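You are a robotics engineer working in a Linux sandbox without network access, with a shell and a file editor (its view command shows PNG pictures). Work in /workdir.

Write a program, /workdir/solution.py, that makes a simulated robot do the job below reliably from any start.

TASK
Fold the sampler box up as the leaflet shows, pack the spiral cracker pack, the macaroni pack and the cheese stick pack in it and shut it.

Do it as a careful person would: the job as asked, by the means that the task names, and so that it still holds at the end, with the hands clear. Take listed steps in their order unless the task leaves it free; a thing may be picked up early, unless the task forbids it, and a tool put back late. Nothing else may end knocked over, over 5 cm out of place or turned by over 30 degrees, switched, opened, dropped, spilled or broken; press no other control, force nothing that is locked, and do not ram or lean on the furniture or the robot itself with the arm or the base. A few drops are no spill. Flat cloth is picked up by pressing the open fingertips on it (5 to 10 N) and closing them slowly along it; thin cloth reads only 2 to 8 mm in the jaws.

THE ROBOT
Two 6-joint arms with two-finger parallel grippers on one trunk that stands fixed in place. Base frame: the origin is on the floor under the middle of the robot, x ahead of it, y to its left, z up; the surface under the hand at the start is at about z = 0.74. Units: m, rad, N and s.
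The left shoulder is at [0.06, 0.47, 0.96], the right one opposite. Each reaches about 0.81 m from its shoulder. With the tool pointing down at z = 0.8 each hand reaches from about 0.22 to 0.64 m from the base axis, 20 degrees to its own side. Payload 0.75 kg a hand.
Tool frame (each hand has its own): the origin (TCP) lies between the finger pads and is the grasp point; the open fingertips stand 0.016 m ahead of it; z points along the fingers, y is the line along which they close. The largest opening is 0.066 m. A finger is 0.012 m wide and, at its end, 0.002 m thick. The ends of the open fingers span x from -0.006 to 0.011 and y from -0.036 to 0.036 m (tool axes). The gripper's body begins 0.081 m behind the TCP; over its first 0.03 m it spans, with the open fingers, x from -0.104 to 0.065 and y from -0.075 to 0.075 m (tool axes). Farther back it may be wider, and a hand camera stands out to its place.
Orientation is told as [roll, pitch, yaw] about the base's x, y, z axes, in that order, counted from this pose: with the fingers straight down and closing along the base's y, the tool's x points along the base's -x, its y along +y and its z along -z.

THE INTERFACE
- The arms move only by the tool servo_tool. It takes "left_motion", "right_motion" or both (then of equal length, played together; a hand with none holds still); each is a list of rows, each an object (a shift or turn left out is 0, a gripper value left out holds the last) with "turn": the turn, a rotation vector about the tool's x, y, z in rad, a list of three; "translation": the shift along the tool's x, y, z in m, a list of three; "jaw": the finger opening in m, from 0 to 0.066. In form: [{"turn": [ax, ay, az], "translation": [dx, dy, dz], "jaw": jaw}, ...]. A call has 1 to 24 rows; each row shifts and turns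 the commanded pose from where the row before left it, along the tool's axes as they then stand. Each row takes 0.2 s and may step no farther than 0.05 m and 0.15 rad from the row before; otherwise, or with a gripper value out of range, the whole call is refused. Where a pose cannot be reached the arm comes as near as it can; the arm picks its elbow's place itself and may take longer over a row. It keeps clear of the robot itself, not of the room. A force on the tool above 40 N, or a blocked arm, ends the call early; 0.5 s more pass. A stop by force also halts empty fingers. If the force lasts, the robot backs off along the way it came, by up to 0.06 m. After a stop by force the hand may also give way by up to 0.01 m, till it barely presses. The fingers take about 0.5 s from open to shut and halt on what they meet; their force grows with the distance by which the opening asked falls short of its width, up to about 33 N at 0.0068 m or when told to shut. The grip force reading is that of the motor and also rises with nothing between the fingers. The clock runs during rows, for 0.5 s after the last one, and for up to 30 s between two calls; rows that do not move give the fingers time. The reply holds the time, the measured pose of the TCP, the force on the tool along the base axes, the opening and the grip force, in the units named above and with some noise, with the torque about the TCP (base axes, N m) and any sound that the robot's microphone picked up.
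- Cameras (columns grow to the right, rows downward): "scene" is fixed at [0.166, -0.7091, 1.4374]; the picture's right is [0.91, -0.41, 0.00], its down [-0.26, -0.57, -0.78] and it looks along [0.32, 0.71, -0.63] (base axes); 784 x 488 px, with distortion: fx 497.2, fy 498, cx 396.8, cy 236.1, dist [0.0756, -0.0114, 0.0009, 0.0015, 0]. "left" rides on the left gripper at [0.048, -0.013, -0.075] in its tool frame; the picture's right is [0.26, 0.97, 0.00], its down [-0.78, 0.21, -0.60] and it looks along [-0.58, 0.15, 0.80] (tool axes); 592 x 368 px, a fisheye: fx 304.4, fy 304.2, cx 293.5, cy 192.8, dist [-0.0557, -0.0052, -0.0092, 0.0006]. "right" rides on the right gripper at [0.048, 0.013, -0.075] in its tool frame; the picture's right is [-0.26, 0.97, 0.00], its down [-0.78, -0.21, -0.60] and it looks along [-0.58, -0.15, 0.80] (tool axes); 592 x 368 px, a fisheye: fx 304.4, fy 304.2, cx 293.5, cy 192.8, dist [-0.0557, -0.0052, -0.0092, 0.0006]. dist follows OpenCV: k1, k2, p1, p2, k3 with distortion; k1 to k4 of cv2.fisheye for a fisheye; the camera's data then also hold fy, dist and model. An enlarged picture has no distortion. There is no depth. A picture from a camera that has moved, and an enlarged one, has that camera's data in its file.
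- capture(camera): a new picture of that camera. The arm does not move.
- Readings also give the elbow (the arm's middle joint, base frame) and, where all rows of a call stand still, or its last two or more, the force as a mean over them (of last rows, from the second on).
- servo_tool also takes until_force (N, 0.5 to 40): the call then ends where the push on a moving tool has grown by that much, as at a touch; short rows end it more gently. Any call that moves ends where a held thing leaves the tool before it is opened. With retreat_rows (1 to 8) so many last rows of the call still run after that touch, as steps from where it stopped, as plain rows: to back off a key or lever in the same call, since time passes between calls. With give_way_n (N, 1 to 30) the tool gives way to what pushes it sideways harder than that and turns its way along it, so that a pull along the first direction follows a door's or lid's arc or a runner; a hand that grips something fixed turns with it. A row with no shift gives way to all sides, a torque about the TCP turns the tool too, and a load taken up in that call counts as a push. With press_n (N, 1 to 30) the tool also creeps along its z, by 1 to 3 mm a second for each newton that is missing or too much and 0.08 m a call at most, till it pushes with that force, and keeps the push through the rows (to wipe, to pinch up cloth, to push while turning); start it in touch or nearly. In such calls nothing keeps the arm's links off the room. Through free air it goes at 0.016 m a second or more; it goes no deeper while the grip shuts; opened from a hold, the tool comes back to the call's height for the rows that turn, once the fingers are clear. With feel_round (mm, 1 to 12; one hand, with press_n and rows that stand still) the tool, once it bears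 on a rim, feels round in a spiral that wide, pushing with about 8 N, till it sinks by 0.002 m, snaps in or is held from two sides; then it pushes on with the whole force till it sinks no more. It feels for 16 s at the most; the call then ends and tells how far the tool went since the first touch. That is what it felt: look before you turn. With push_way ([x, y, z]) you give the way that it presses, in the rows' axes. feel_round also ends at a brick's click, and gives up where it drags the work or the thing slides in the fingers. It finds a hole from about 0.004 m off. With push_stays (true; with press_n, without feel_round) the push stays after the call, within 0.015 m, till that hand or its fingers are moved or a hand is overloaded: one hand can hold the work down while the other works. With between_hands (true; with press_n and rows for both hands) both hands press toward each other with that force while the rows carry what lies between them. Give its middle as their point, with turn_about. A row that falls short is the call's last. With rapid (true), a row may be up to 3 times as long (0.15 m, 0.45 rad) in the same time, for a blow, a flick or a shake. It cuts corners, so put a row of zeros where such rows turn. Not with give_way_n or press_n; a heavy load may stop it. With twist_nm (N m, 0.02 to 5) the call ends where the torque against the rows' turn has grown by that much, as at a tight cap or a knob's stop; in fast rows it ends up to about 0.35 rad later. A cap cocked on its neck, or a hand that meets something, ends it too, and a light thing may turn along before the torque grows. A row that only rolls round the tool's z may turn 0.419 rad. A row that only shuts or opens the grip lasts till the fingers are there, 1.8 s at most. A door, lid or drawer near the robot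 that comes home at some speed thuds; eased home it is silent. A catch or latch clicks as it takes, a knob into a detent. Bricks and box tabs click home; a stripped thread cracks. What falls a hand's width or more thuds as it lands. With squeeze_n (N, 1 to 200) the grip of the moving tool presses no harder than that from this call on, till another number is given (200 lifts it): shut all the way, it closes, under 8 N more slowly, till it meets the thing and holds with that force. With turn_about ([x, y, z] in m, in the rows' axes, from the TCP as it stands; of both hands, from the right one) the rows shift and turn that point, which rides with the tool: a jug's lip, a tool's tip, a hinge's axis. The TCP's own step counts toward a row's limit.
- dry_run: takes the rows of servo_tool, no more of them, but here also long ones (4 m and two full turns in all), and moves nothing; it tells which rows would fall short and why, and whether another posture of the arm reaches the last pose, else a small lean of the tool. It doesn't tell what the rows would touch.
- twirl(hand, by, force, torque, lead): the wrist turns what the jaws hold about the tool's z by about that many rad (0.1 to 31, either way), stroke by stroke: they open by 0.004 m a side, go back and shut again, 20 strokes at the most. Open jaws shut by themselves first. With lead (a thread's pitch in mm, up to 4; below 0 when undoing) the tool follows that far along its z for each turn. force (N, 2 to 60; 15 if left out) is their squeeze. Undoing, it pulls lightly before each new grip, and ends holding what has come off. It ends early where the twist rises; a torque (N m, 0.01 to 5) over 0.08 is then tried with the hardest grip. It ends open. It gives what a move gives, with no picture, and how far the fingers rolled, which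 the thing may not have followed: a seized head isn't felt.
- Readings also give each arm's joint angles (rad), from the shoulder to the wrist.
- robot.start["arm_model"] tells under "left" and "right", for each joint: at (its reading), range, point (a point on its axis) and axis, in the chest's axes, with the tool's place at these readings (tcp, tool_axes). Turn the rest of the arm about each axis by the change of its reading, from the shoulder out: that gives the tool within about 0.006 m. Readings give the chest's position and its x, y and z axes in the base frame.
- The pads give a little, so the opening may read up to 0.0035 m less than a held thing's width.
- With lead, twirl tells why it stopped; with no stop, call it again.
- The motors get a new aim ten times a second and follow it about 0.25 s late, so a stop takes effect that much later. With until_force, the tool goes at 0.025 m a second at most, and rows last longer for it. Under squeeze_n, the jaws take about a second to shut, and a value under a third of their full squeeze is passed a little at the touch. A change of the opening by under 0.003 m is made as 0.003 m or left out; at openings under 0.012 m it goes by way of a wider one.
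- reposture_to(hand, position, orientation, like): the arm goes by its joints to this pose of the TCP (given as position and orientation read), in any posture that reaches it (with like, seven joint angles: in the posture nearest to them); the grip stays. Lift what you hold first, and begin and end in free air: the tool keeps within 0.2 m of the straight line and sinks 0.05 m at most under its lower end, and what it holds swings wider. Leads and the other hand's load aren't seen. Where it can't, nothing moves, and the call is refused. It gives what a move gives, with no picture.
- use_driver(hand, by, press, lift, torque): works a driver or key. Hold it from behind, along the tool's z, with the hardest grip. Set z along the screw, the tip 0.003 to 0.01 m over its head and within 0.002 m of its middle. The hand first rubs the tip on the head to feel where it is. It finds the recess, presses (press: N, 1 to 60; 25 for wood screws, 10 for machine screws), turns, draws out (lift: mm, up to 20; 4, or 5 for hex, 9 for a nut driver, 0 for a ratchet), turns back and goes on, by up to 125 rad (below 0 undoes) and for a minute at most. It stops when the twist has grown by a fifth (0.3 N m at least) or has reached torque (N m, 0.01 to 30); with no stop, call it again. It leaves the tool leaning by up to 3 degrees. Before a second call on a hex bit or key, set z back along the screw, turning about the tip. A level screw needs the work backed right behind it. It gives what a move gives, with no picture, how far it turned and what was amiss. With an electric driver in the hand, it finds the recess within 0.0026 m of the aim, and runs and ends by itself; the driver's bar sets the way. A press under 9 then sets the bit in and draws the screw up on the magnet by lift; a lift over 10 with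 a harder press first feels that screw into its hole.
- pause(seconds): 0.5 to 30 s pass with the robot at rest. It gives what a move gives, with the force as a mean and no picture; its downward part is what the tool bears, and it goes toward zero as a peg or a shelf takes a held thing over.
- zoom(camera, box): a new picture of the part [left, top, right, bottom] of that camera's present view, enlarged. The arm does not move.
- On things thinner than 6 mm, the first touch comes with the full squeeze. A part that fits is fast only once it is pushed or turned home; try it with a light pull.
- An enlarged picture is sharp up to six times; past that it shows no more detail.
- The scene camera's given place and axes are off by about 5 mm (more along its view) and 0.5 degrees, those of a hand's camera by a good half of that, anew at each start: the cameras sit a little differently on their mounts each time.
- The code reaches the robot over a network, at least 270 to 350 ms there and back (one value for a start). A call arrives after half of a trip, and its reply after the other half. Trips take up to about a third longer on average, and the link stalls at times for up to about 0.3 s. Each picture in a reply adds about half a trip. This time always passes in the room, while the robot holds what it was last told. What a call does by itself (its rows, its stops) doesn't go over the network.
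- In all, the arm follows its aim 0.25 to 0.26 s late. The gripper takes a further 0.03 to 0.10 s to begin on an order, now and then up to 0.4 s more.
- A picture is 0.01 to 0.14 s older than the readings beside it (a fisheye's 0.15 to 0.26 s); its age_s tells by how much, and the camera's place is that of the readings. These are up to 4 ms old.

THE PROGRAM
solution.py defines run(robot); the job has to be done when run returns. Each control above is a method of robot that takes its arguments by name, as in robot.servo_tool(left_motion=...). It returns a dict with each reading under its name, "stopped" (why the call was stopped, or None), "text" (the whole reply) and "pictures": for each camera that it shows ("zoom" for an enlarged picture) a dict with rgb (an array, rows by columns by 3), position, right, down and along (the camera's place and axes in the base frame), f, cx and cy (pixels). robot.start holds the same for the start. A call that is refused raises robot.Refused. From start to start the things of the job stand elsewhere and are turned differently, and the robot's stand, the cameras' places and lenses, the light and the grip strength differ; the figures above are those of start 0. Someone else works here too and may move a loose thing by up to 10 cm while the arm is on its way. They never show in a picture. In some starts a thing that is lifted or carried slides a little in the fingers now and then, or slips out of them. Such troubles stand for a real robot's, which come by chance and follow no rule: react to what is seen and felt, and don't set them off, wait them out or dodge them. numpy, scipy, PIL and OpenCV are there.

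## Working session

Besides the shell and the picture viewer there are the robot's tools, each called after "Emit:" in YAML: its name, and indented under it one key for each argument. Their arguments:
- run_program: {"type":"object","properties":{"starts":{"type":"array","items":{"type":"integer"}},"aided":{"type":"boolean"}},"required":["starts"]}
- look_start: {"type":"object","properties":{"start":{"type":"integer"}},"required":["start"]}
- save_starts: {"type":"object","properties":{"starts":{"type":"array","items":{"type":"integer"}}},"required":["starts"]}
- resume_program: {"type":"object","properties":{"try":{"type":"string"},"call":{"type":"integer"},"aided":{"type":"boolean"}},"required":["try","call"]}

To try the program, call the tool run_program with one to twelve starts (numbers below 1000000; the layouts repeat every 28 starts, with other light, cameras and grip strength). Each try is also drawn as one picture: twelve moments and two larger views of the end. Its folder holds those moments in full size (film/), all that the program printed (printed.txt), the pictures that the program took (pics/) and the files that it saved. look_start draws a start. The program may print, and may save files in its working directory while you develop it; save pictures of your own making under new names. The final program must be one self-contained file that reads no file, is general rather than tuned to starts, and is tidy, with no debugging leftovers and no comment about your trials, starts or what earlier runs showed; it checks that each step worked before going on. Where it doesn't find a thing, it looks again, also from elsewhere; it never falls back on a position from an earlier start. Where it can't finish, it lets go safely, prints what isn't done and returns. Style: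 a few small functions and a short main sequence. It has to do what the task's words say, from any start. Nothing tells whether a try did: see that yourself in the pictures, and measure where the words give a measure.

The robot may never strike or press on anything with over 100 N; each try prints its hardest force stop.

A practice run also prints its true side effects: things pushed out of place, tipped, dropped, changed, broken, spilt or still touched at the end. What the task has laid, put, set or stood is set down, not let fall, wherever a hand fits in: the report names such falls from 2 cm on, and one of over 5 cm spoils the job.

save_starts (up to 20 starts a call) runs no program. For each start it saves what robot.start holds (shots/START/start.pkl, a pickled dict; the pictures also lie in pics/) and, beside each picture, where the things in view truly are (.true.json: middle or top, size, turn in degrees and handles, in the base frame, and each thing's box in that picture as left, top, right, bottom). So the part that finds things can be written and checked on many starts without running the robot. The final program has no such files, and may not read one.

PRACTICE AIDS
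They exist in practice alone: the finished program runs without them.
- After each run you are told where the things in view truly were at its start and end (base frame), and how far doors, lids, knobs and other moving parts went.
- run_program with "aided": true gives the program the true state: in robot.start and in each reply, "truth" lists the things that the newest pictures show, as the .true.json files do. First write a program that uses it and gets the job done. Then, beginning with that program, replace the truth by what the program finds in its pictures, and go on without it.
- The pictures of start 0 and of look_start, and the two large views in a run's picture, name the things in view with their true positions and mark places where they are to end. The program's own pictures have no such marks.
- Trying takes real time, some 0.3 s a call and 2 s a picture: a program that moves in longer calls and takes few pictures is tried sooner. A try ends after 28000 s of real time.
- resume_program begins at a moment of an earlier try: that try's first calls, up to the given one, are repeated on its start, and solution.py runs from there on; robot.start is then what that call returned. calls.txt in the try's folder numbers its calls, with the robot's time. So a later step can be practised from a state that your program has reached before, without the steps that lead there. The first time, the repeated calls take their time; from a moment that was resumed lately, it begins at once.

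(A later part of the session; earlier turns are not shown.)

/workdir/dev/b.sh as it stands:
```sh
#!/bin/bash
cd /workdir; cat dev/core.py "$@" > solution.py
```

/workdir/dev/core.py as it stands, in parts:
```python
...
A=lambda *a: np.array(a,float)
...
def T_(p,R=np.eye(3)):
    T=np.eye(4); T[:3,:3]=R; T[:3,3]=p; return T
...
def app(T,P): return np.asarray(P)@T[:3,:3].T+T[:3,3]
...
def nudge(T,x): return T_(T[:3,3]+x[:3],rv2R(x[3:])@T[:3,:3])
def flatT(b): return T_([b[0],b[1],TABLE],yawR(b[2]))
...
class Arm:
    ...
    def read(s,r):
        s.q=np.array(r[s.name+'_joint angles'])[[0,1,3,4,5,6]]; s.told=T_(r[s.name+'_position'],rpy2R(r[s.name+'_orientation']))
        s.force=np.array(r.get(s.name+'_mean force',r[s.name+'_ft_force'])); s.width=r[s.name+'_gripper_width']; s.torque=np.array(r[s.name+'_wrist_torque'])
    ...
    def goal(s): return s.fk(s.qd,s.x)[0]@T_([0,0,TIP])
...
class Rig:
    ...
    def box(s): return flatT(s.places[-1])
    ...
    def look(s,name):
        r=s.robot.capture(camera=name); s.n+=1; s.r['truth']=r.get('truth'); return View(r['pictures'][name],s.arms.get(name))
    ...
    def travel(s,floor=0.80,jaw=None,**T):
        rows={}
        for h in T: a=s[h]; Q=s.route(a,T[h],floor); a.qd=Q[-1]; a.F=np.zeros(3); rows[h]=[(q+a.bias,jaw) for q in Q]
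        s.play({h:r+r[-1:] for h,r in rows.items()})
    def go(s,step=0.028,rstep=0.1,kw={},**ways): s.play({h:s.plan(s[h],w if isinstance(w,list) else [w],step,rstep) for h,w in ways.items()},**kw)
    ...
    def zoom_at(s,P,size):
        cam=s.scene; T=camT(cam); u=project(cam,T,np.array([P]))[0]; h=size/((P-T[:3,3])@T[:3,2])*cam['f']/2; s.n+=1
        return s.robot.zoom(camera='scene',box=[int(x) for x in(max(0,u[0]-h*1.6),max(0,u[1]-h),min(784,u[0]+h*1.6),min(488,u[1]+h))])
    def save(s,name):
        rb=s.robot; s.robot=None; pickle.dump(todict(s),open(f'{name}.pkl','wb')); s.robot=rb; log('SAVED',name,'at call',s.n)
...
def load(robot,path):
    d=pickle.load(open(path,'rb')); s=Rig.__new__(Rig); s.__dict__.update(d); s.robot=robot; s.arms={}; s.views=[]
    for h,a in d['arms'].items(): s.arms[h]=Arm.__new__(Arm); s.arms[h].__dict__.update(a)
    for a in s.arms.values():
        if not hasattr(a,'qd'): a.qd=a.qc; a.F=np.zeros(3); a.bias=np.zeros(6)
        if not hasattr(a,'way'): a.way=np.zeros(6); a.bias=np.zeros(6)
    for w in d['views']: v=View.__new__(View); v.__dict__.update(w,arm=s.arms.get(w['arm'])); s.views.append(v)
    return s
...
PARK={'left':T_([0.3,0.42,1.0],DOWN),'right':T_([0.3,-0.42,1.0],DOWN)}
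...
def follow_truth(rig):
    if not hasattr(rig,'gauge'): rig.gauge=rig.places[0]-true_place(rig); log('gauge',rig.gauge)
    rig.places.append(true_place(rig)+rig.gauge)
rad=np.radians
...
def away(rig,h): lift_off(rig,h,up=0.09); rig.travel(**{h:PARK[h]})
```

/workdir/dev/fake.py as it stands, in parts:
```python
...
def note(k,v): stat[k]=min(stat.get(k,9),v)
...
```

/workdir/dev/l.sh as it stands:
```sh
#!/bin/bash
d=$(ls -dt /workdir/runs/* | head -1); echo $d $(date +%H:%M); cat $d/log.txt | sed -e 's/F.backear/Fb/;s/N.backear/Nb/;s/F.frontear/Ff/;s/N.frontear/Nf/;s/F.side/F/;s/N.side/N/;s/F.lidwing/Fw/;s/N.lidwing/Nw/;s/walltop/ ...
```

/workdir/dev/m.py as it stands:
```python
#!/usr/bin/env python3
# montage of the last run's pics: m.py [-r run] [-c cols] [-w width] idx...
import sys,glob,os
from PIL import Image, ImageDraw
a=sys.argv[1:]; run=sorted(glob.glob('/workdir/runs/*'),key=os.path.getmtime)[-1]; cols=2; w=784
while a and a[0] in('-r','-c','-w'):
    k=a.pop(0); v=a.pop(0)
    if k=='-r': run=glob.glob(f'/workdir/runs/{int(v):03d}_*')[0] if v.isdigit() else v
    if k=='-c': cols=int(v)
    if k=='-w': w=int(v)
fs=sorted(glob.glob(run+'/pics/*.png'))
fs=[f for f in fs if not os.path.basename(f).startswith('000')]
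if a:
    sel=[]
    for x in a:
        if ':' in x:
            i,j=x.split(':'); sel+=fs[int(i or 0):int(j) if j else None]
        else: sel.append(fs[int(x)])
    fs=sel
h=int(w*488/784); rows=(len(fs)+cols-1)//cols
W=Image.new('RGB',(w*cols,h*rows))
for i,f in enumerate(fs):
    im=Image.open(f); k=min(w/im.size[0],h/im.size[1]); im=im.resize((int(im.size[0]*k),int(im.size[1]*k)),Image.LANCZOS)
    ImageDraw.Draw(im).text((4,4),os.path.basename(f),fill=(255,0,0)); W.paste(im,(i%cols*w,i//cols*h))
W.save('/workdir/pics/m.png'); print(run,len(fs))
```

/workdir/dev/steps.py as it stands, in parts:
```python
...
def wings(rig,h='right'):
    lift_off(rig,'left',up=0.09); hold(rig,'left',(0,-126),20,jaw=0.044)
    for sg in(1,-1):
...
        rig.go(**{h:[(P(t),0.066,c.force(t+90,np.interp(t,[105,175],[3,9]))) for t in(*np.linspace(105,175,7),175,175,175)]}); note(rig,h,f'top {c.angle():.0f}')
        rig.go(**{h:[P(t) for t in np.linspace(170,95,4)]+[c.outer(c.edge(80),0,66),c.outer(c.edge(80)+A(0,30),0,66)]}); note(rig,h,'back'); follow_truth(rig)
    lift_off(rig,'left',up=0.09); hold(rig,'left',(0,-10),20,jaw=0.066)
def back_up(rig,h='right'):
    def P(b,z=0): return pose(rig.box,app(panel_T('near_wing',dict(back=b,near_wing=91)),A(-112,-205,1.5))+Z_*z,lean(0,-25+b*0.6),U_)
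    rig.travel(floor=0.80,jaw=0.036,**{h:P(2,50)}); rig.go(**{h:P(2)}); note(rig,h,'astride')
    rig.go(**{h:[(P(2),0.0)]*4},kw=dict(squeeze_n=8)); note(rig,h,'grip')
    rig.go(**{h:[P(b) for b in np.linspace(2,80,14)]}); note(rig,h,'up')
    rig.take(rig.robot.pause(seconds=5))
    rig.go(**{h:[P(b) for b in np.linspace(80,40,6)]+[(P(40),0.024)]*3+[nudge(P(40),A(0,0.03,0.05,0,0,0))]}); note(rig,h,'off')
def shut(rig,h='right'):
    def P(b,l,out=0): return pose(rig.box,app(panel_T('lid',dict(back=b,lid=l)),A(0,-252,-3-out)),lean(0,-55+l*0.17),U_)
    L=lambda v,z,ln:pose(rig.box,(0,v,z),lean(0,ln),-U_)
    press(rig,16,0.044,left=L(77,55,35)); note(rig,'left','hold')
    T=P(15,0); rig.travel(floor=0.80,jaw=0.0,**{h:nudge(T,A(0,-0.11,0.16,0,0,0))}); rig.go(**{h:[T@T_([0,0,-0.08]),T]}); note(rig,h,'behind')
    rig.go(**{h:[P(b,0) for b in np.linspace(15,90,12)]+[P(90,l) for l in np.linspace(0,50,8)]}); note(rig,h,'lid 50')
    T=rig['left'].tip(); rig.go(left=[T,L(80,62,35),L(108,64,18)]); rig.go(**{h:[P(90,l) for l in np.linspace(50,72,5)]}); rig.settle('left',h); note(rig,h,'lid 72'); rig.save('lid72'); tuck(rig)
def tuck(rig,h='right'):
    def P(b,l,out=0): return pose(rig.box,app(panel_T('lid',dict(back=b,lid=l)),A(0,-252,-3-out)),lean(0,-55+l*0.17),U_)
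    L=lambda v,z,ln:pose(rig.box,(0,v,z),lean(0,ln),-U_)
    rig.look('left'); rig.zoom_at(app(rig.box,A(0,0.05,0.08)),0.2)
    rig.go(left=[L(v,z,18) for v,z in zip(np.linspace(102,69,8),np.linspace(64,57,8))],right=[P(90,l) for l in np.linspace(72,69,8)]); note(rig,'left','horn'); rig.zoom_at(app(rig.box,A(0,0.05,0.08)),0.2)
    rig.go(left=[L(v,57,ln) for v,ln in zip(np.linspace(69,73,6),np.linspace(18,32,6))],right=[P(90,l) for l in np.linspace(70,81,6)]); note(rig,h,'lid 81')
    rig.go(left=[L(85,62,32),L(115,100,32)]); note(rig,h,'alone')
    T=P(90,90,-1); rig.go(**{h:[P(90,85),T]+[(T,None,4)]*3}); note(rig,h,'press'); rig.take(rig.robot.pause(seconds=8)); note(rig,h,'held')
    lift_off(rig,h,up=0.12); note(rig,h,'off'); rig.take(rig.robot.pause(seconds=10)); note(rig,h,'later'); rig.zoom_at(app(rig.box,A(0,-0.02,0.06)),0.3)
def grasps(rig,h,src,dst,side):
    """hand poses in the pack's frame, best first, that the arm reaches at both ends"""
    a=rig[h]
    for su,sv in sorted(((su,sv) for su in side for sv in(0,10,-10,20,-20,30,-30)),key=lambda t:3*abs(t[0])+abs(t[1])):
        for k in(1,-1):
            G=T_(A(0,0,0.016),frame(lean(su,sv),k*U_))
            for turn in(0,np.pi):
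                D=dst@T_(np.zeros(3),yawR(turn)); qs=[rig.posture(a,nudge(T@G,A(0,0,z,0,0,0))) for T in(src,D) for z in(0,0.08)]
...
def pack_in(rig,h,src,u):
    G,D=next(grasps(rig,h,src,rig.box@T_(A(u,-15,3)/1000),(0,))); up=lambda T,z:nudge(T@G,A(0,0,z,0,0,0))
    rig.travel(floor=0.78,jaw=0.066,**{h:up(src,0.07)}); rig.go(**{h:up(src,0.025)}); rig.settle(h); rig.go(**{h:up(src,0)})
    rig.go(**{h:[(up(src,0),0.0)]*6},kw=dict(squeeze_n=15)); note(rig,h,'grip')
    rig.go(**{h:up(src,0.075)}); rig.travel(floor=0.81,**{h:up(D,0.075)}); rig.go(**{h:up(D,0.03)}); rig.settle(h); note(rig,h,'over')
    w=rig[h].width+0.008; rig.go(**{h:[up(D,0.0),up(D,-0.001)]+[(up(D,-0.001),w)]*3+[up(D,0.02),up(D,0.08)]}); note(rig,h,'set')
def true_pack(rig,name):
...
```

View /workdir/pics/m.png

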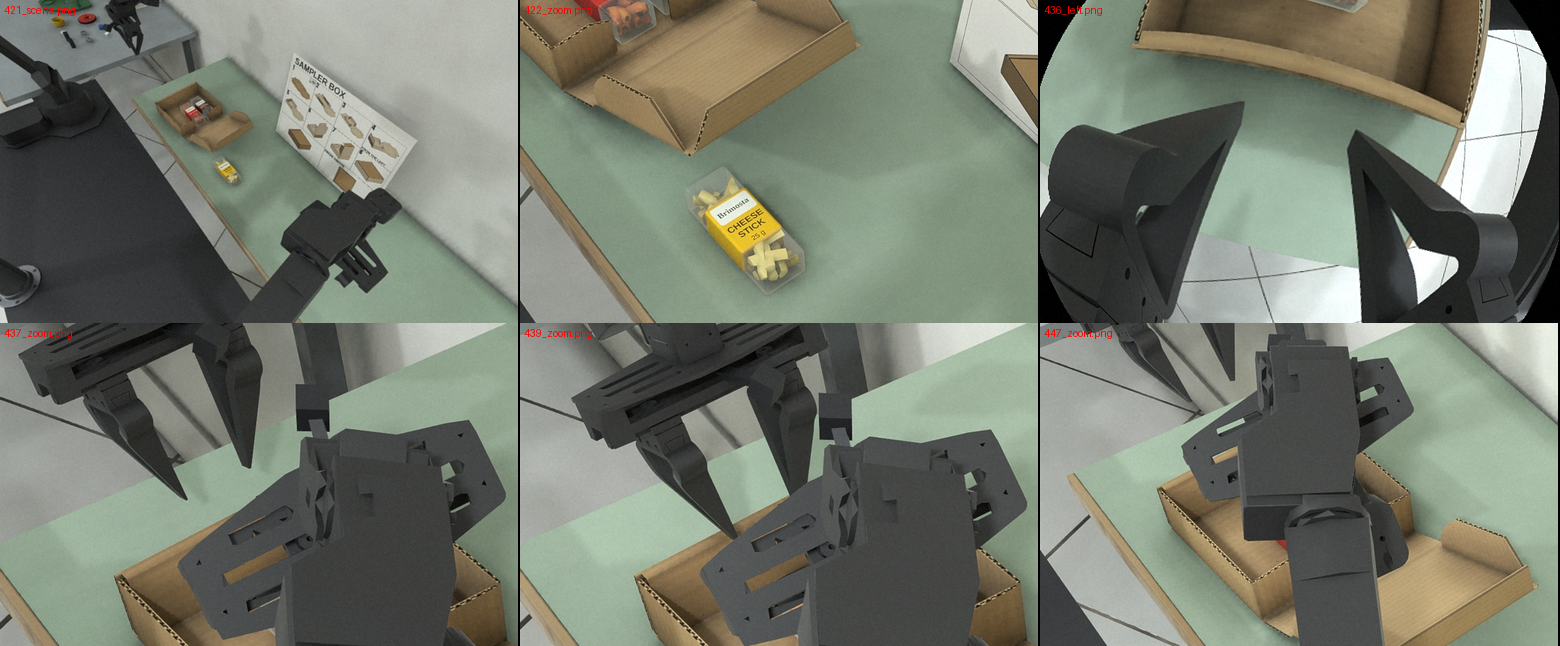

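```bash
cd /workdir; python3 - <<'EOF'
s=open('dev/steps.py').read()
s=s.replace("note(rig,'left','hold')\n","note(rig,'left','hold'); back_up(rig)\n")
s=s.replace("G=T_(A(0,0,0.016)","G=T_(A(0,0,0.018)").replace("w=rig[h].width+0.008","w=rig[h].width+0.006")
s=s.replace("rig.travel(floor=0.80,jaw=0.0,**{h:nudge(T,A(0,-0.11,0.16,0,0,0))})","rig.go(**{h:nudge(rig[h].goal(),A(0,0,0.04,0,0,0))}); rig.travel(floor=0.91,jaw=0.0,**{h:nudge(T,A(0,-0.11,0.16,0,0,0))})")
open('dev/steps.py','w').write(s)
EOF
cat > dev/e2.py <<'EOF'
def run(robot):
    rig=load(robot,'/workdir/runs/049_start13/wings.pkl')
    away(rig,'left'); rig.travel(right=PARK['right']); follow_truth(rig)
    P=lambda x,y,a:flatT([x+rig.gauge[0],y+rig.gauge[1],rad(a)])
    pack_in(rig,'left',P(0.624,0.186,34),44); follow_truth(rig); pack_in(rig,'left',P(0.476,0.299,73),-1); rig.travel(left=PARK['left']); follow_truth(rig); pack_in(rig,'right',P(0.37,-0.385,-119),-46); rig.travel(right=PARK['right'])
    rig.zoom_at(app(rig.box,A(0,0,0.03)),0.25); follow_truth(rig); rig.save('packed'); shut(rig)
EOF
cat dev/steps.py dev/e2.py > /tmp/x.py; python3 dev/fake.py /tmp/x.py | awk '!s[$0]++'; dev/b.sh dev/steps.py dev/e2.py
```

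```text
grip l[ 0.39  1.01  0.93  0.27  0.9  -0.72] leaf=0.013
over l[ 0.75  0.79  1.25  0.36  0.86 -1.03] leaf=0.013
-- packed 753
up r[ 1.15  1.07  0.46 -0.24  1.95  2.72] -dq=-0.34
off r[ 1.02  0.44  1.46 -0.05  1.21  2.64] -dq=-0.418
-- lid72 792
horn l[0.69 0.53 1.71 0.4  0.71 1.98] hands=0.009
lid r[0.92 0.85 1.19 0.69 0.62 2.03] hands=0.006
```

Emit:
resume_program:
  try: "runs/049_start13"
  call: 305
  aided: true

```text
start 13: the program ran to its end; ended at 862 s after 79 calls; force stops 0; side effects: none; picture: runs/051_start13/film.png
truly, at the start (base frame, m): sampler box middle [0.411, 0.001, 0.741], turned -179.0 degrees; spiral cracker pack middle [0.624, 0.186, 0.754], turned 34.0 degrees; sampler box inside top [0.411, -0.001, 0.743], turned -179.0 degrees; macaroni pack middle [0.476, 0.299, 0.754], turned 73.0 degrees; cheese stick pack middle [0.37, -0.385, 0.754], turned -119.0 degrees; sampler box right back ear middle [0.301, -0.107, 0.741], turned to 0.0 degrees (shut 90.0, open 0.0); sampler box back wall middle [0.413, -0.106, 0.741], turned to -0.0 degrees (shut 90.0, open 0.0); sampler box right side middle [0.299, -0.001, 0.741], turned to 0.0 degrees (shut 90.0, open 0.0); sampler box right lid wing middle [0.312, -0.213, 0.741], turned to 0.0 degrees (shut 90.0, open 0.0); sampler box lid middle [0.414, -0.208, 0.741], turned to 0.0 degrees (shut 90.0, open 0.0); sampler box right front ear middle [0.298, 0.107, 0.741], turned to -0.0 degrees (shut 90.0, open 0.0); sampler box inner wall middle [0.409, 0.166, 0.741], turned to -0.0 degrees (shut 90.0, open 0.0); sampler box wall top middle [0.409, 0.137, 0.741], turned to -0.0 degrees (shut 90.0, open 0.0); sampler box front wall middle [0.41, 0.108, 0.741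], turned to -0.0 degrees (shut 90.0, open 0.0); sampler box left back ear middle [0.525, -0.104, 0.741], turned to 0.0 degrees (shut 90.0, open 0.0); sampler box leaflet middle [0.641, -0.124, 0.89], turned -90.0 degrees
truly, at the end (base frame, m): sampler box lid flap middle [0.412, 0.127, 0.815], turned to 89.6 degrees (shut 90.0, open 0.0); sampler box wall top middle [0.412, 0.138, 0.793], turned to 87.7 degrees (shut 90.0, open 0.0); sampler box front wall middle [0.412, 0.141, 0.767], turned to 89.4 degrees (shut 90.0, open 0.0); sampler box inner wall middle [0.412, 0.134, 0.768], turned to 91.5 degrees (shut 90.0, open 0.0); sampler box right front ear middle [0.354, 0.139, 0.767], turned to 89.6 degrees (shut 90.0, open 0.0); sampler box lid middle [0.411, 0.048, 0.814], turned to 77.8 degrees (shut 90.0, open 0.0); sampler box right lid wing middle [0.328, 0.058, 0.796], turned to 88.3 degrees (shut 90.0, open 0.0); sampler box left lid wing middle [0.492, 0.055, 0.796], turned to 93.3 degrees (shut 90.0, open 0.0); sampler box right side middle [0.324, 0.061, 0.767], turned to 89.2 degrees (shut 90.0, open 0.0); sampler box left side middle [0.498, 0.058, 0.767], turned to 89.5 degrees (shut 90.0, open 0.0); sampler box back wall middle [0.41, -0.024, 0.767], turned to 86.1 degrees (shut 90.0, open 0.0); sampler box leaflet middle [0.642, -0.128, 0.89], turned -90.0 degrees
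truly, parts that move: sampler box right back ear turns from 90 (shut) to 0 (open) degrees: 0 at the start, 0 to 94.2 on the way, 94.1 at the end; sampler box back wall turns from 90 (shut) to 0 (open) degrees: -0 at the start, -0 to 90.6 on the way, 86.1 at the end; sampler box right side turns from 90 (shut) to 0 (open) degrees: 0 at the start, 0 to 89.2 on the way, 89.2 at the end; sampler box right lid wing turns from 90 (shut) to 0 (open) degrees: 0 at the start, 0 to 92.6 on the way, 88.3 at the end; sampler box lid turns from 90 (shut) to 0 (open) degrees: 0 at the start, -1.1 to 77.8 on the way, 77.8 at the end; sampler box right front ear turns from 90 (shut) to 0 (open) degrees: -0 at the start, -0 to 90.7 on the way, 89.6 at the end; sampler box inner wall turns from 90 (shut) to 0 (open) degrees: -0 at the start, -0 to 91.7 on the way, 91.5 at the end; sampler box wall top turns from 90 (shut) to 0 (open) degrees: -0 at the start, -0 to 88.7 on the way, 87.7 at the end
```

```bash
cd /workdir && dev/l.sh 200 34; python3 dev/m.py -c 3 -w 520
```

```text
/workdir/runs/051_start13 20:02
315 grip w=0.0372 g=12.2 [209.8 127.9 14.9] [240.3 149.1 14.9] [1 -1 2] back=4 flap=56 Nw=93 ([0.398, 0.051], 179.0) 
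319 over w=0.0372 g=12.5 [25. -14.8 51.5] [62.2 -14.9 51.5] [-6 5 1] back=4 Fw=93 Nw=93 ([0.398, 0.051], 179.0) 
320 set w=0.0434 g=0.1 [21.4 -14.6 98. ] [64.8 -14.7 97.8] [-1 0 -2] back=4 Fw=93 ([0.401, 0.052], 179.0) 
327 grip w=0.0372 g=12.9 [63.9 228.7 17.3] [74.3 264.5 17.1] [0 1 2] back=4 flap=56 Nw=93 ([0.401, 0.052], 179.0) 
333 over w=0.0372 g=12.8 [-17.7 -13.7 53. ] [19.5 -13.7 53.2] [-3 4 -3] back=4 Fw=93 Nw=93 ([0.401, 0.052], 179.0) 
334 set w=0.0432 g=0.0 [-20.3 -13.3 100.7] [22.9 -13.3 100.9] [1 -1 -4] back=5 Fw=93 lid=-1 Nw=93 ([0.401, 0.052], 179.0) 
343 grip w=0.0372 g=15.9 [-14.2 -421.5 17.8] [-31.8 -454.2 17.9] [0 0 2] back=5 Fw=93 lid=-1 flap=56 Nw=93 ([0.401, 0.052], 179.0) 
350 over w=0.0372 g=15.8 [-64.8 -16.4 48.3] [-27.6 -16.2 48.2] [0 0 -3] back=5 Fw=93 lid=-1 Nw=93 ([0.401, 0.052], 179.0) 
351 set w=0.0432 g=0.0 [-66.7 -14. 103.8] [-23.5 -13.6 104. ] [0 2 -2] back=5 Fw=93 lid=-1 Nw=93 ([0.401, 0.052], 179.0) 
SAVED packed at call 353
358 hold w=0.0429 g=0.0 [23.3 77.4 55.7] [-19.6 77.1 55.5] [3 1 18] back=5 lid=-1 ([0.401, 0.052], 179.0) 
360 astride w=0.0361 g=0.1 [-93.3 -205.4 44. ] [-57.2 -206. 45.2] [1 2 2] back=5 lid=-1 flap=56 Nw=92 ([0.401, 0.051], 179.0) 
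361 grip w=0.0026 g=8.9 [-81. -206.2 41.7] [-78.4 -206.2 41.8] [-1 0 2] flap=56 Nw=90 ([0.402, 0.052], 180.0) 
362 up w=0.0026 g=8.0 [-81.1 -71.9 133.5] [-78.5 -71.8 133.5] [-4 -8 -1] lid=4 flap=56 Nw=92 ([0.402, 0.052], 180.0) 
364 off w=0.0237 g=0.0 [-94.2 -126.5 161.4] [-70.5 -126.5 161.7] [-2 -6 -1] Nw=88 ([0.402, 0.052], 180.0) 
367 behind w=0.0 g=0.0 [9. -248.4 53.1] [9. -248.4 53.1] [-4 -2 2] Fw=93 flap=56 Nw=88 ([0.401, 0.052], 180.0) 
368 lid 50 w=0.0 g=0.1 [5.7 6.6 146.1] [5.7 6.6 146.1] [-3 -6 3] Fw=93 lid=42 flap=56 Nw=88 ([0.401, 0.052], 180.0) 
373 lid 72 w=0.0 g=0.1 [-0.4 30. 91. ] [-0.4 30. 91. ] [3 3 1] Fw=93 lid=71 flap=56 Nw=88 ([0.401, 0.051], 180.0) 
SAVED lid72 at call 373
376 horn w=0.0429 g=0.1 [25. 79.6 53.6] [-17.9 79.2 53.8] [-5 8 2] back=90 Fw=93 lid=69 flap=92 Nw=88 ([0.404, 0.048], 179.0) 
378 lid 81 w=0.0 g=0.0 [7.1 35.5 87. ] [7.1 35.5 87. ] [-6 -11 11] back=91 Fw=93 lid=73 flap=95 Nw=88 ([0.407, 0.049], 179.0) 
379 alone w=0.0 g=0.0 [8.3 36.2 87.9] [8.3 36.2 87.9] [-4 -8 8] back=91 Fw=93 lid=74 flap=95 Nw=88 ([0.407, 0.049], 179.0) 
380 press w=0.0 g=0.1 [10.7 44.8 87. ] [10.7 44.8 87. ] [-1 -5 25] back=89 Fw=93 lid=75 flap=93 Nw=88 ([0.411, 0.059], 179.0) 
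381 held w=0.0 g=0.1 [11.4 43.6 85.4] [11.4 43.6 85.4] [-3 -8 24] back=88 Fw=93 lid=76 flap=92 Nw=88 ([0.411, 0.059], 179.0) 
382 off w=0.0 g=0.1 [9.8 43.3 196.4] [9.8 43.3 196.4] [0 1 -3] back=86 Fw=93 lid=78 flap=90 Nw=88 ([0.411, 0.059], 179.0) 
383 later w=0.0 g=0.0 [10.5 43.9 202.1] [10.5 43.9 202.1] [1 1 -2] back=86 Fw=93 lid=78 flap=90 Nw=88 ([0.411, 0.059], 179.0) 
/workdir/runs/051_start13 5
```

View /workdir/pics/m.png

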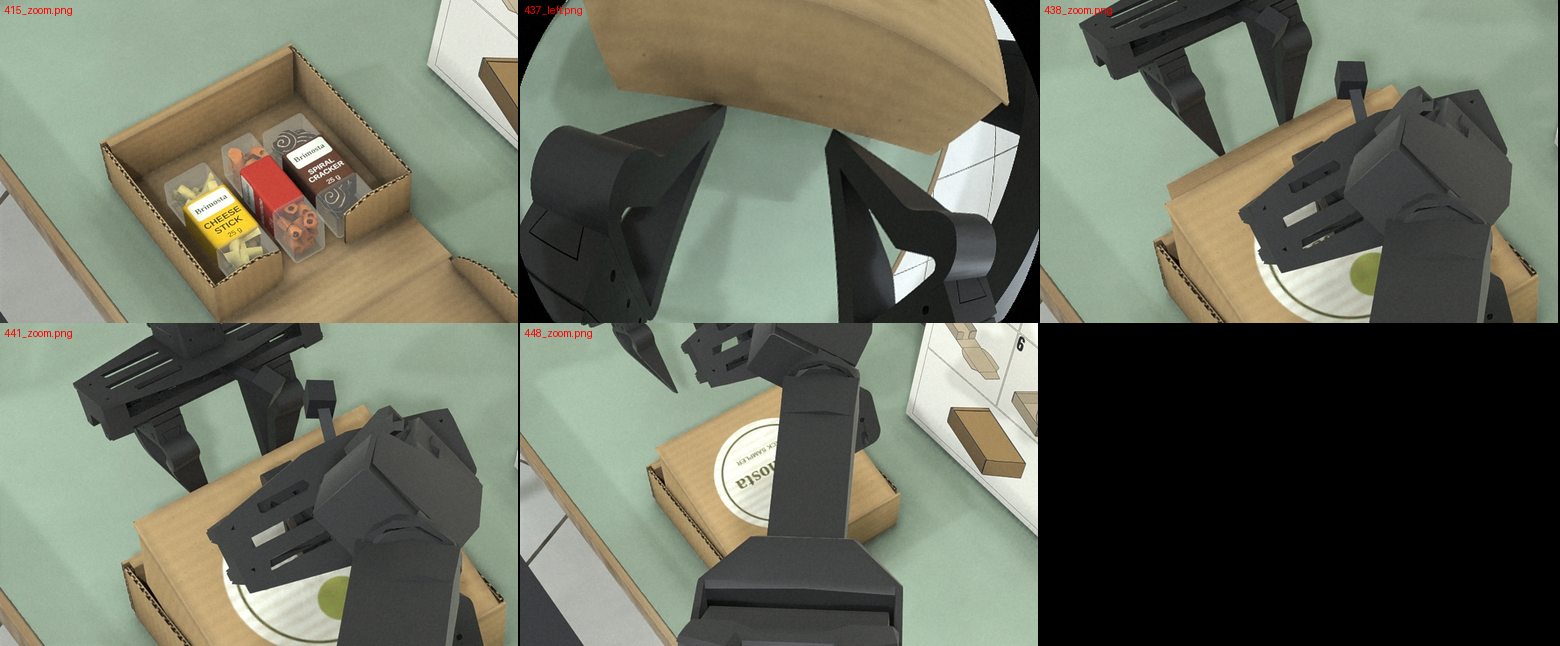

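```bash
cd /workdir && python3 - <<'EOF'
s=open('dev/steps.py').read()
a=s.index("    rig.go(left=[L(v,z,18)"); b=s.index("    rig.go(left=[L(85,62,32)")
s=s[:a]+'''    F=rig.box[:3,:3]@A(0,-2.5,0)
    rig.go(left=[(L(v,65,18),None,F) for v in(*np.linspace(100,66,8),66,66)],right=[P(90,l) for l in(*np.linspace(71,63,8),63,63)]); note(rig,'left','horn')
    rig.go(left=[(L(v,z,ln),None,F) for v,z,ln in zip(np.linspace(66,68,6),np.linspace(65,60,6),np.linspace(18,26,6))],right=[P(90,l) for l in np.linspace(65,74,6)]); note(rig,'left','lid 74')
    rig.go(left=[(L(v,60,ln),None,F) for v,ln in zip(np.linspace(68,74,4),np.linspace(26,32,4))],right=[P(90,l) for l in np.linspace(76,82,4)]); note(rig,'left','lid 82')
'''+s[b:]
s=s.replace("    rig.look('left'); rig.zoom_at(app(rig.box,A(0,0.05,0.08)),0.2)\n","")
open('dev/steps.py','w').write(s)
EOF
cat > dev/e2.py <<'EOF'
def run(robot):
    rig=load(robot,'/workdir/runs/051_start13/lid72.pkl'); tuck(rig)
EOF
cat dev/steps.py dev/e2.py > /tmp/x.py; python3 dev/fake.py /tmp/x.py | awk '!s[$0]++'; dev/b.sh dev/steps.py dev/e2.py
```

```text
(no output)
```

Emit:
resume_program:
  try: "runs/051_start13"
  call: 373
  aided: true

```text
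start 13: the program ran to its end; ended at 863 s after 9 calls; force stops 0; side effects: sampler crackers was dropped, not set down; spiral cracker pack was let fall 7 cm into its place; picture: runs/052_start13/film.png
truly, at the start (base frame, m): sampler box middle [0.411, 0.001, 0.741], turned -179.0 degrees; spiral cracker pack middle [0.624, 0.186, 0.754], turned 34.0 degrees; sampler box inside top [0.411, -0.001, 0.743], turned -179.0 degrees; macaroni pack middle [0.476, 0.299, 0.754], turned 73.0 degrees; cheese stick pack middle [0.37, -0.385, 0.754], turned -119.0 degrees; sampler box right back ear middle [0.301, -0.107, 0.741], turned to 0.0 degrees (shut 90.0, open 0.0); sampler box back wall middle [0.413, -0.106, 0.741], turned to -0.0 degrees (shut 90.0, open 0.0); sampler box right side middle [0.299, -0.001, 0.741], turned to 0.0 degrees (shut 90.0, open 0.0); sampler box right lid wing middle [0.312, -0.213, 0.741], turned to 0.0 degrees (shut 90.0, open 0.0); sampler box lid middle [0.414, -0.208, 0.741], turned to 0.0 degrees (shut 90.0, open 0.0); sampler box right front ear middle [0.298, 0.107, 0.741], turned to -0.0 degrees (shut 90.0, open 0.0); sampler box inner wall middle [0.409, 0.166, 0.741], turned to -0.0 degrees (shut 90.0, open 0.0); sampler box wall top middle [0.409, 0.137, 0.741], turned to -0.0 degrees (shut 90.0, open 0.0); sampler box front wall middle [0.41, 0.108, 0.741], turned to -0.0 degrees (shut 90.0, open 0.0); sampler box left back ear middle [0.525, -0.104, 0.741], turned to 0.0 degrees (shut 90.0, open 0.0); sampler box leaflet middle [0.641, -0.124, 0.89], turned -90.0 degrees
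truly, at the end (base frame, m): sampler box middle [0.403, 0.075, 0.741], turned 179.0 degrees; spiral cracker pack middle [0.633, 0.209, 0.754], turned 11.0 degrees; sampler box inside top [0.403, 0.073, 0.743], turned 179.0 degrees; macaroni pack middle [0.476, 0.299, 0.754], turned 73.0 degrees; cheese stick pack middle [0.365, 0.064, 0.757], turned -1.0 degrees; sampler box wall top middle [0.404, 0.153, 0.793], turned to 88.7 degrees (shut 90.0, open 0.0); sampler box inner wall middle [0.404, 0.149, 0.768], turned to 90.5 degrees (shut 90.0, open 0.0); sampler box right side middle [0.316, 0.076, 0.767], turned to 89.1 degrees (shut 90.0, open 0.0); sampler box front wall middle [0.404, 0.157, 0.767], turned to 89.4 degrees (shut 90.0, open 0.0); sampler box right back ear middle [0.344, -0.001, 0.767], turned to 94.1 degrees (shut 90.0, open 0.0); sampler box right front ear middle [0.347, 0.154, 0.767], turned to 89.6 degrees (shut 90.0, open 0.0); sampler box left side middle [0.49, 0.074, 0.767], turned to 89.9 degrees (shut 90.0, open 0.0); sampler box left back ear middle [0.461, -0.003, 0.767], turned to 92.8 degrees (shut 90.0, open 0.0); sampler box back wall middle [0.402, -0.032, 0.744], turned to 4.5 degrees (shut 90.0, open 0.0); sampler box lid middle [0.401, -0.134, 0.749], turned to -1.6 degrees (shut 90.0, open 0.0); sampler box right lid wing middle [0.319, -0.136, 0.769], turned to 89.1 degrees (shut 90.0, open 0.0)
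truly, parts that move: sampler box right back ear turns from 90 (shut) to 0 (open) degrees: 0 at the start, 0 to 94.2 on the way, 94.1 at the end; sampler box back wall turns from 90 (shut) to 0 (open) degrees: -0 at the start, -0 to 42.2 on the way, 4.5 at the end; sampler box right side turns from 90 (shut) to 0 (open) degrees: 0 at the start, 0 to 89.2 on the way, 89.1 at the end; sampler box right lid wing turns from 90 (shut) to 0 (open) degrees: 0 at the start, 0 to 92.6 on the way, 89.1 at the end; sampler box lid turns from 90 (shut) to 0 (open) degrees: 0 at the start, -1.6 to 5.2 on the way, -1.6 at the end; sampler box right front ear turns from 90 (shut) to 0 (open) degrees: -0 at the start, -0 to 89.6 on the way, 89.6 at the end; sampler box inner wall turns from 90 (shut) to 0 (open) degrees: -0 at the start, -0 to 90.5 on the way, 90.5 at the end; sampler box wall top turns from 90 (shut) to 0 (open) degrees: -0 at the start, -0 to 88.7 on the way, 88.7 at the end
```

```bash
cd /workdir && dev/l.sh 200 34; python3 dev/m.py -c 1 -w 620
```

```text
/workdir/runs/052_start13 20:06
374 horn w=0.0432 g=0.0 [147.5 214.1 55. ] [114.7 186. 55.7] [-6 3 1] back=4 Fw=93 lid=-2 Nw=89 ([0.403, 0.075], 179.0) 
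375 lid 74 w=0.0432 g=0.0 [143. 212.7 48.4] [110.1 184.7 49.3] [6 -3 -3] back=4 Fw=93 lid=-2 Nw=89 ([0.403, 0.075], 179.0) 
376 lid 82 w=0.0432 g=0.1 [138.6 215. 49.7] [105.4 187.3 50.6] [6 -2 -3] back=4 Fw=93 lid=-2 Nw=89 ([0.403, 0.075], 179.0) 
377 alone w=0.0 g=24.9 [0.2 37.1 69.9] [0.2 37.1 69.9] [-4 -6 1] back=4 Fw=93 lid=-2 Nw=89 ([0.403, 0.075], 179.0) 
378 press w=0.0 g=25.8 [-4.2 31.7 35.9] [-4.2 31.7 35.9] [0 -1 2] back=4 Fw=93 lid=-2 Nw=89 ([0.403, 0.075], 179.0) 
379 held w=0.0 g=25.8 [-4.7 31.1 34.5] [-4.7 31.1 34.5] [-1 -2 2] back=4 Fw=93 lid=-2 Nw=89 ([0.403, 0.075], 179.0) 
380 off w=0.0 g=26.0 [-6.4 32.8 145.7] [-6.4 32.8 145.7] [1 0 -3] back=4 Fw=93 lid=-2 Nw=89 ([0.403, 0.075], 179.0) 
381 later w=0.0 g=25.2 [-6. 34. 150.] [-6. 34. 150.] [1 1 -3] back=4 Fw=93 lid=-2 Nw=89 ([0.403, 0.075], 179.0) 
/workdir/runs/052_start13 1
```

View /workdir/pics/m.png

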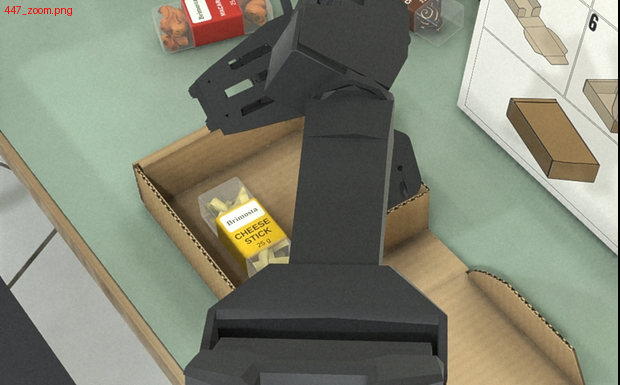

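```bash
cd /workdir; ls; wc -l dev/core.py dev/steps.py dev/e2.py; cat dev/steps.py; cat dev/e2.py
```

```text
dev
pics
runs
shots
solution.py
start0
  474 dev/core.py
   57 dev/steps.py
    2 dev/e2.py
  533 total
def back_wall(rig,h='right'):
    c=Crease(rig,h,(0,-285.6),(0,-1),V_,42.9,lv=0); crease(c); stand_up(c)
    at=lambda b,f,z=1.5,out=0:app(panel_T('flap',dict(back=b,flap=f)),A(0,-328.5+16,z))+out*A(0,-np.cos(rad(b)),np.sin(rad(b)))
    rig.go(**{h:[(pose(rig.box,at(0,90,0),-Z_,V_,-w/1000),w/1000) for w in(55,44,33,22,11,3,0,0,0)]},kw=dict(squeeze_n=15)); note(rig,h,'grip')
    P=lambda b,f:pose(rig.box,at(b,f,out=b/30),lean(0,b+f-90),V_)
    rig.go(**{h:[P(b,90-b) for b in np.linspace(0,90,18)]}); note(rig,h,'back wall')
    rig.go(**{h:[P(b,100-b*10/9) for b in np.linspace(90,0,18)]}); note(rig,h,'flap')
    rig.take(rig.robot.pause(seconds=6))
    rig.go(**{h:[P(0,f) for f in(90,80,70)]+[(P(0,70),0.03)]*3+[nudge(P(0,70),A(0,-0.015,0.06,0,0,0))]}); note(rig,h,'off')
def wings(rig,h='right'):
    lift_off(rig,'left',up=0.09); hold(rig,'left',(0,-126),20,jaw=0.044)
    for sg in(1,-1):
        c=Crease(rig,h,(82*sg,-232),(sg,0),U_,43.3,lv=0.1); crease(c,(24,27)); stand_up(c); P=lambda t:c.outer(c.edge(t,13),-4,66)
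        rig.go(**{h:[(P(t),0.066,c.force(t+90,np.interp(t,[105,175],[3,9]))) for t in(*np.linspace(105,175,7),175,175,175)]}); note(rig,h,f'top {c.angle():.0f}')
        rig.go(**{h:[P(t) for t in np.linspace(170,95,4)]+[c.outer(c.edge(80),0,66),c.outer(c.edge(80)+A(0,30),0,66)]}); note(rig,h,'back'); follow_truth(rig)
    lift_off(rig,'left',up=0.09); hold(rig,'left',(0,-10),20,jaw=0.066)
def back_up(rig,h='right'):
    def P(b,z=0): return pose(rig.box,app(panel_T('near_wing',dict(back=b,near_wing=91)),A(-112,-205,1.5))+Z_*z,lean(0,-25+b*0.6),U_)
    rig.travel(floor=0.80,jaw=0.036,**{h:P(2,50)}); rig.go(**{h:P(2)}); note(rig,h,'astride')
    rig.go(**{h:[(P(2),0.0)]*4},kw=dict(squeeze_n=8)); note(rig,h,'grip')
    rig.go(**{h:[P(b) for b in np.linspace(2,80,14)]}); note(rig,h,'up')
    rig.take(rig.robot.pause(seconds=5))
    rig.go(**{h:[P(b) for b in np.linspace(80,40,6)]+[(P(40),0.024)]*3+[nudge(P(40),A(0,0.03,0.05,0,0,0))]}); note(rig,h,'off')
def shut(rig,h='right'):
    def P(b,l,out=0): return pose(rig.box,app(panel_T('lid',dict(back=b,lid=l)),A(0,-252,-3-out)),lean(0,-55+l*0.17),U_)
    L=lambda v,z,ln:pose(rig.box,(0,v,z),lean(0,ln),-U_)
    press(rig,16,0.044,left=L(77,55,35)); note(rig,'left','hold'); back_up(rig)
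    T=P(15,0); rig.go(**{h:nudge(rig[h].goal(),A(0,0,0.04,0,0,0))}); rig.travel(floor=0.91,jaw=0.0,**{h:nudge(T,A(0,-0.11,0.16,0,0,0))}); rig.go(**{h:[T@T_([0,0,-0.08]),T]}); note(rig,h,'behind')
    rig.go(**{h:[P(b,0) for b in np.linspace(15,90,12)]+[P(90,l) for l in np.linspace(0,50,8)]}); note(rig,h,'lid 50')
    T=rig['left'].tip(); rig.go(left=[T,L(80,62,35),L(108,64,18)]); rig.go(**{h:[P(90,l) for l in np.linspace(50,72,5)]}); rig.settle('left',h); note(rig,h,'lid 72'); rig.save('lid72'); tuck(rig)
def tuck(rig,h='right'):
    def P(b,l,out=0): return pose(rig.box,app(panel_T('lid',dict(back=b,lid=l)),A(0,-252,-3-out)),lean(0,-55+l*0.17),U_)
    L=lambda v,z,ln:pose(rig.box,(0,v,z),lean(0,ln),-U_)
    F=rig.box[:3,:3]@A(0,-2.5,0)
    rig.go(left=[(L(v,65,18),None,F) for v in(*np.linspace(100,66,8),66,66)],right=[P(90,l) for l in(*np.linspace(71,63,8),63,63)]); note(rig,'left','horn')
    rig.go(left=[(L(v,z,ln),None,F) for v,z,ln in zip(np.linspace(66,68,6),np.linspace(65,60,6),np.linspace(18,26,6))],right=[P(90,l) for l in np.linspace(65,74,6)]); note(rig,'left','lid 74')
    rig.go(left=[(L(v,60,ln),None,F) for v,ln in zip(np.linspace(68,74,4),np.linspace(26,32,4))],right=[P(90,l) for l in np.linspace(76,82,4)]); note(rig,'left','lid 82')
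    rig.go(left=[L(85,62,32),L(115,100,32)]); note(rig,h,'alone')
    T=P(90,90,-1); rig.go(**{h:[P(90,85),T]+[(T,None,4)]*3}); note(rig,h,'press'); rig.take(rig.robot.pause(seconds=8)); note(rig,h,'held')
    lift_off(rig,h,up=0.12); note(rig,h,'off'); rig.take(rig.robot.pause(seconds=10)); note(rig,h,'later'); rig.zoom_at(app(rig.box,A(0,-0.02,0.06)),0.3)
def grasps(rig,h,src,dst,side):
    """hand poses in the pack's frame, best first, that the arm reaches at both ends"""
    a=rig[h]
    for su,sv in sorted(((su,sv) for su in side for sv in(0,10,-10,20,-20,30,-30)),key=lambda t:3*abs(t[0])+abs(t[1])):
        for k in(1,-1):
            G=T_(A(0,0,0.018),frame(lean(su,sv),k*U_))
            for turn in(0,np.pi):
                D=dst@T_(np.zeros(3),yawR(turn)); qs=[rig.posture(a,nudge(T@G,A(0,0,z,0,0,0))) for T in(src,D) for z in(0,0.08)]
                if all(e<1e-3 and q[2]>0.5 and q[4]>0.3 and abs(q[5])<2.85 and abs(q[3])<1.5 and rig.clearance(a,q,0.73)>0.012 for q,e in qs): yield G,D
def pack_in(rig,h,src,u):
    G,D=next(grasps(rig,h,src,rig.box@T_(A(u,-15,3)/1000),(0,))); up=lambda T,z:nudge(T@G,A(0,0,z,0,0,0))
    rig.travel(floor=0.78,jaw=0.066,**{h:up(src,0.07)}); rig.go(**{h:up(src,0.025)}); rig.settle(h); rig.go(**{h:up(src,0)})
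    rig.go(**{h:[(up(src,0),0.0)]*6},kw=dict(squeeze_n=15)); note(rig,h,'grip')
    rig.go(**{h:up(src,0.075)}); rig.travel(floor=0.81,**{h:up(D,0.075)}); rig.go(**{h:up(D,0.03)}); rig.settle(h); note(rig,h,'over')
    w=rig[h].width+0.006; rig.go(**{h:[up(D,0.0),up(D,-0.001)]+[(up(D,-0.001),w)]*3+[up(D,0.02),up(D,0.08)]}); note(rig,h,'set')
def true_pack(rig,name):
    t=rig.truth()[name]; return flatT([*(np.array(t['centre'][:2])+rig.gauge[:2]),rad(t['yaw'])])
def run(robot):
    rig=load(robot,'/workdir/runs/051_start13/lid72.pkl'); tuck(rig)
```

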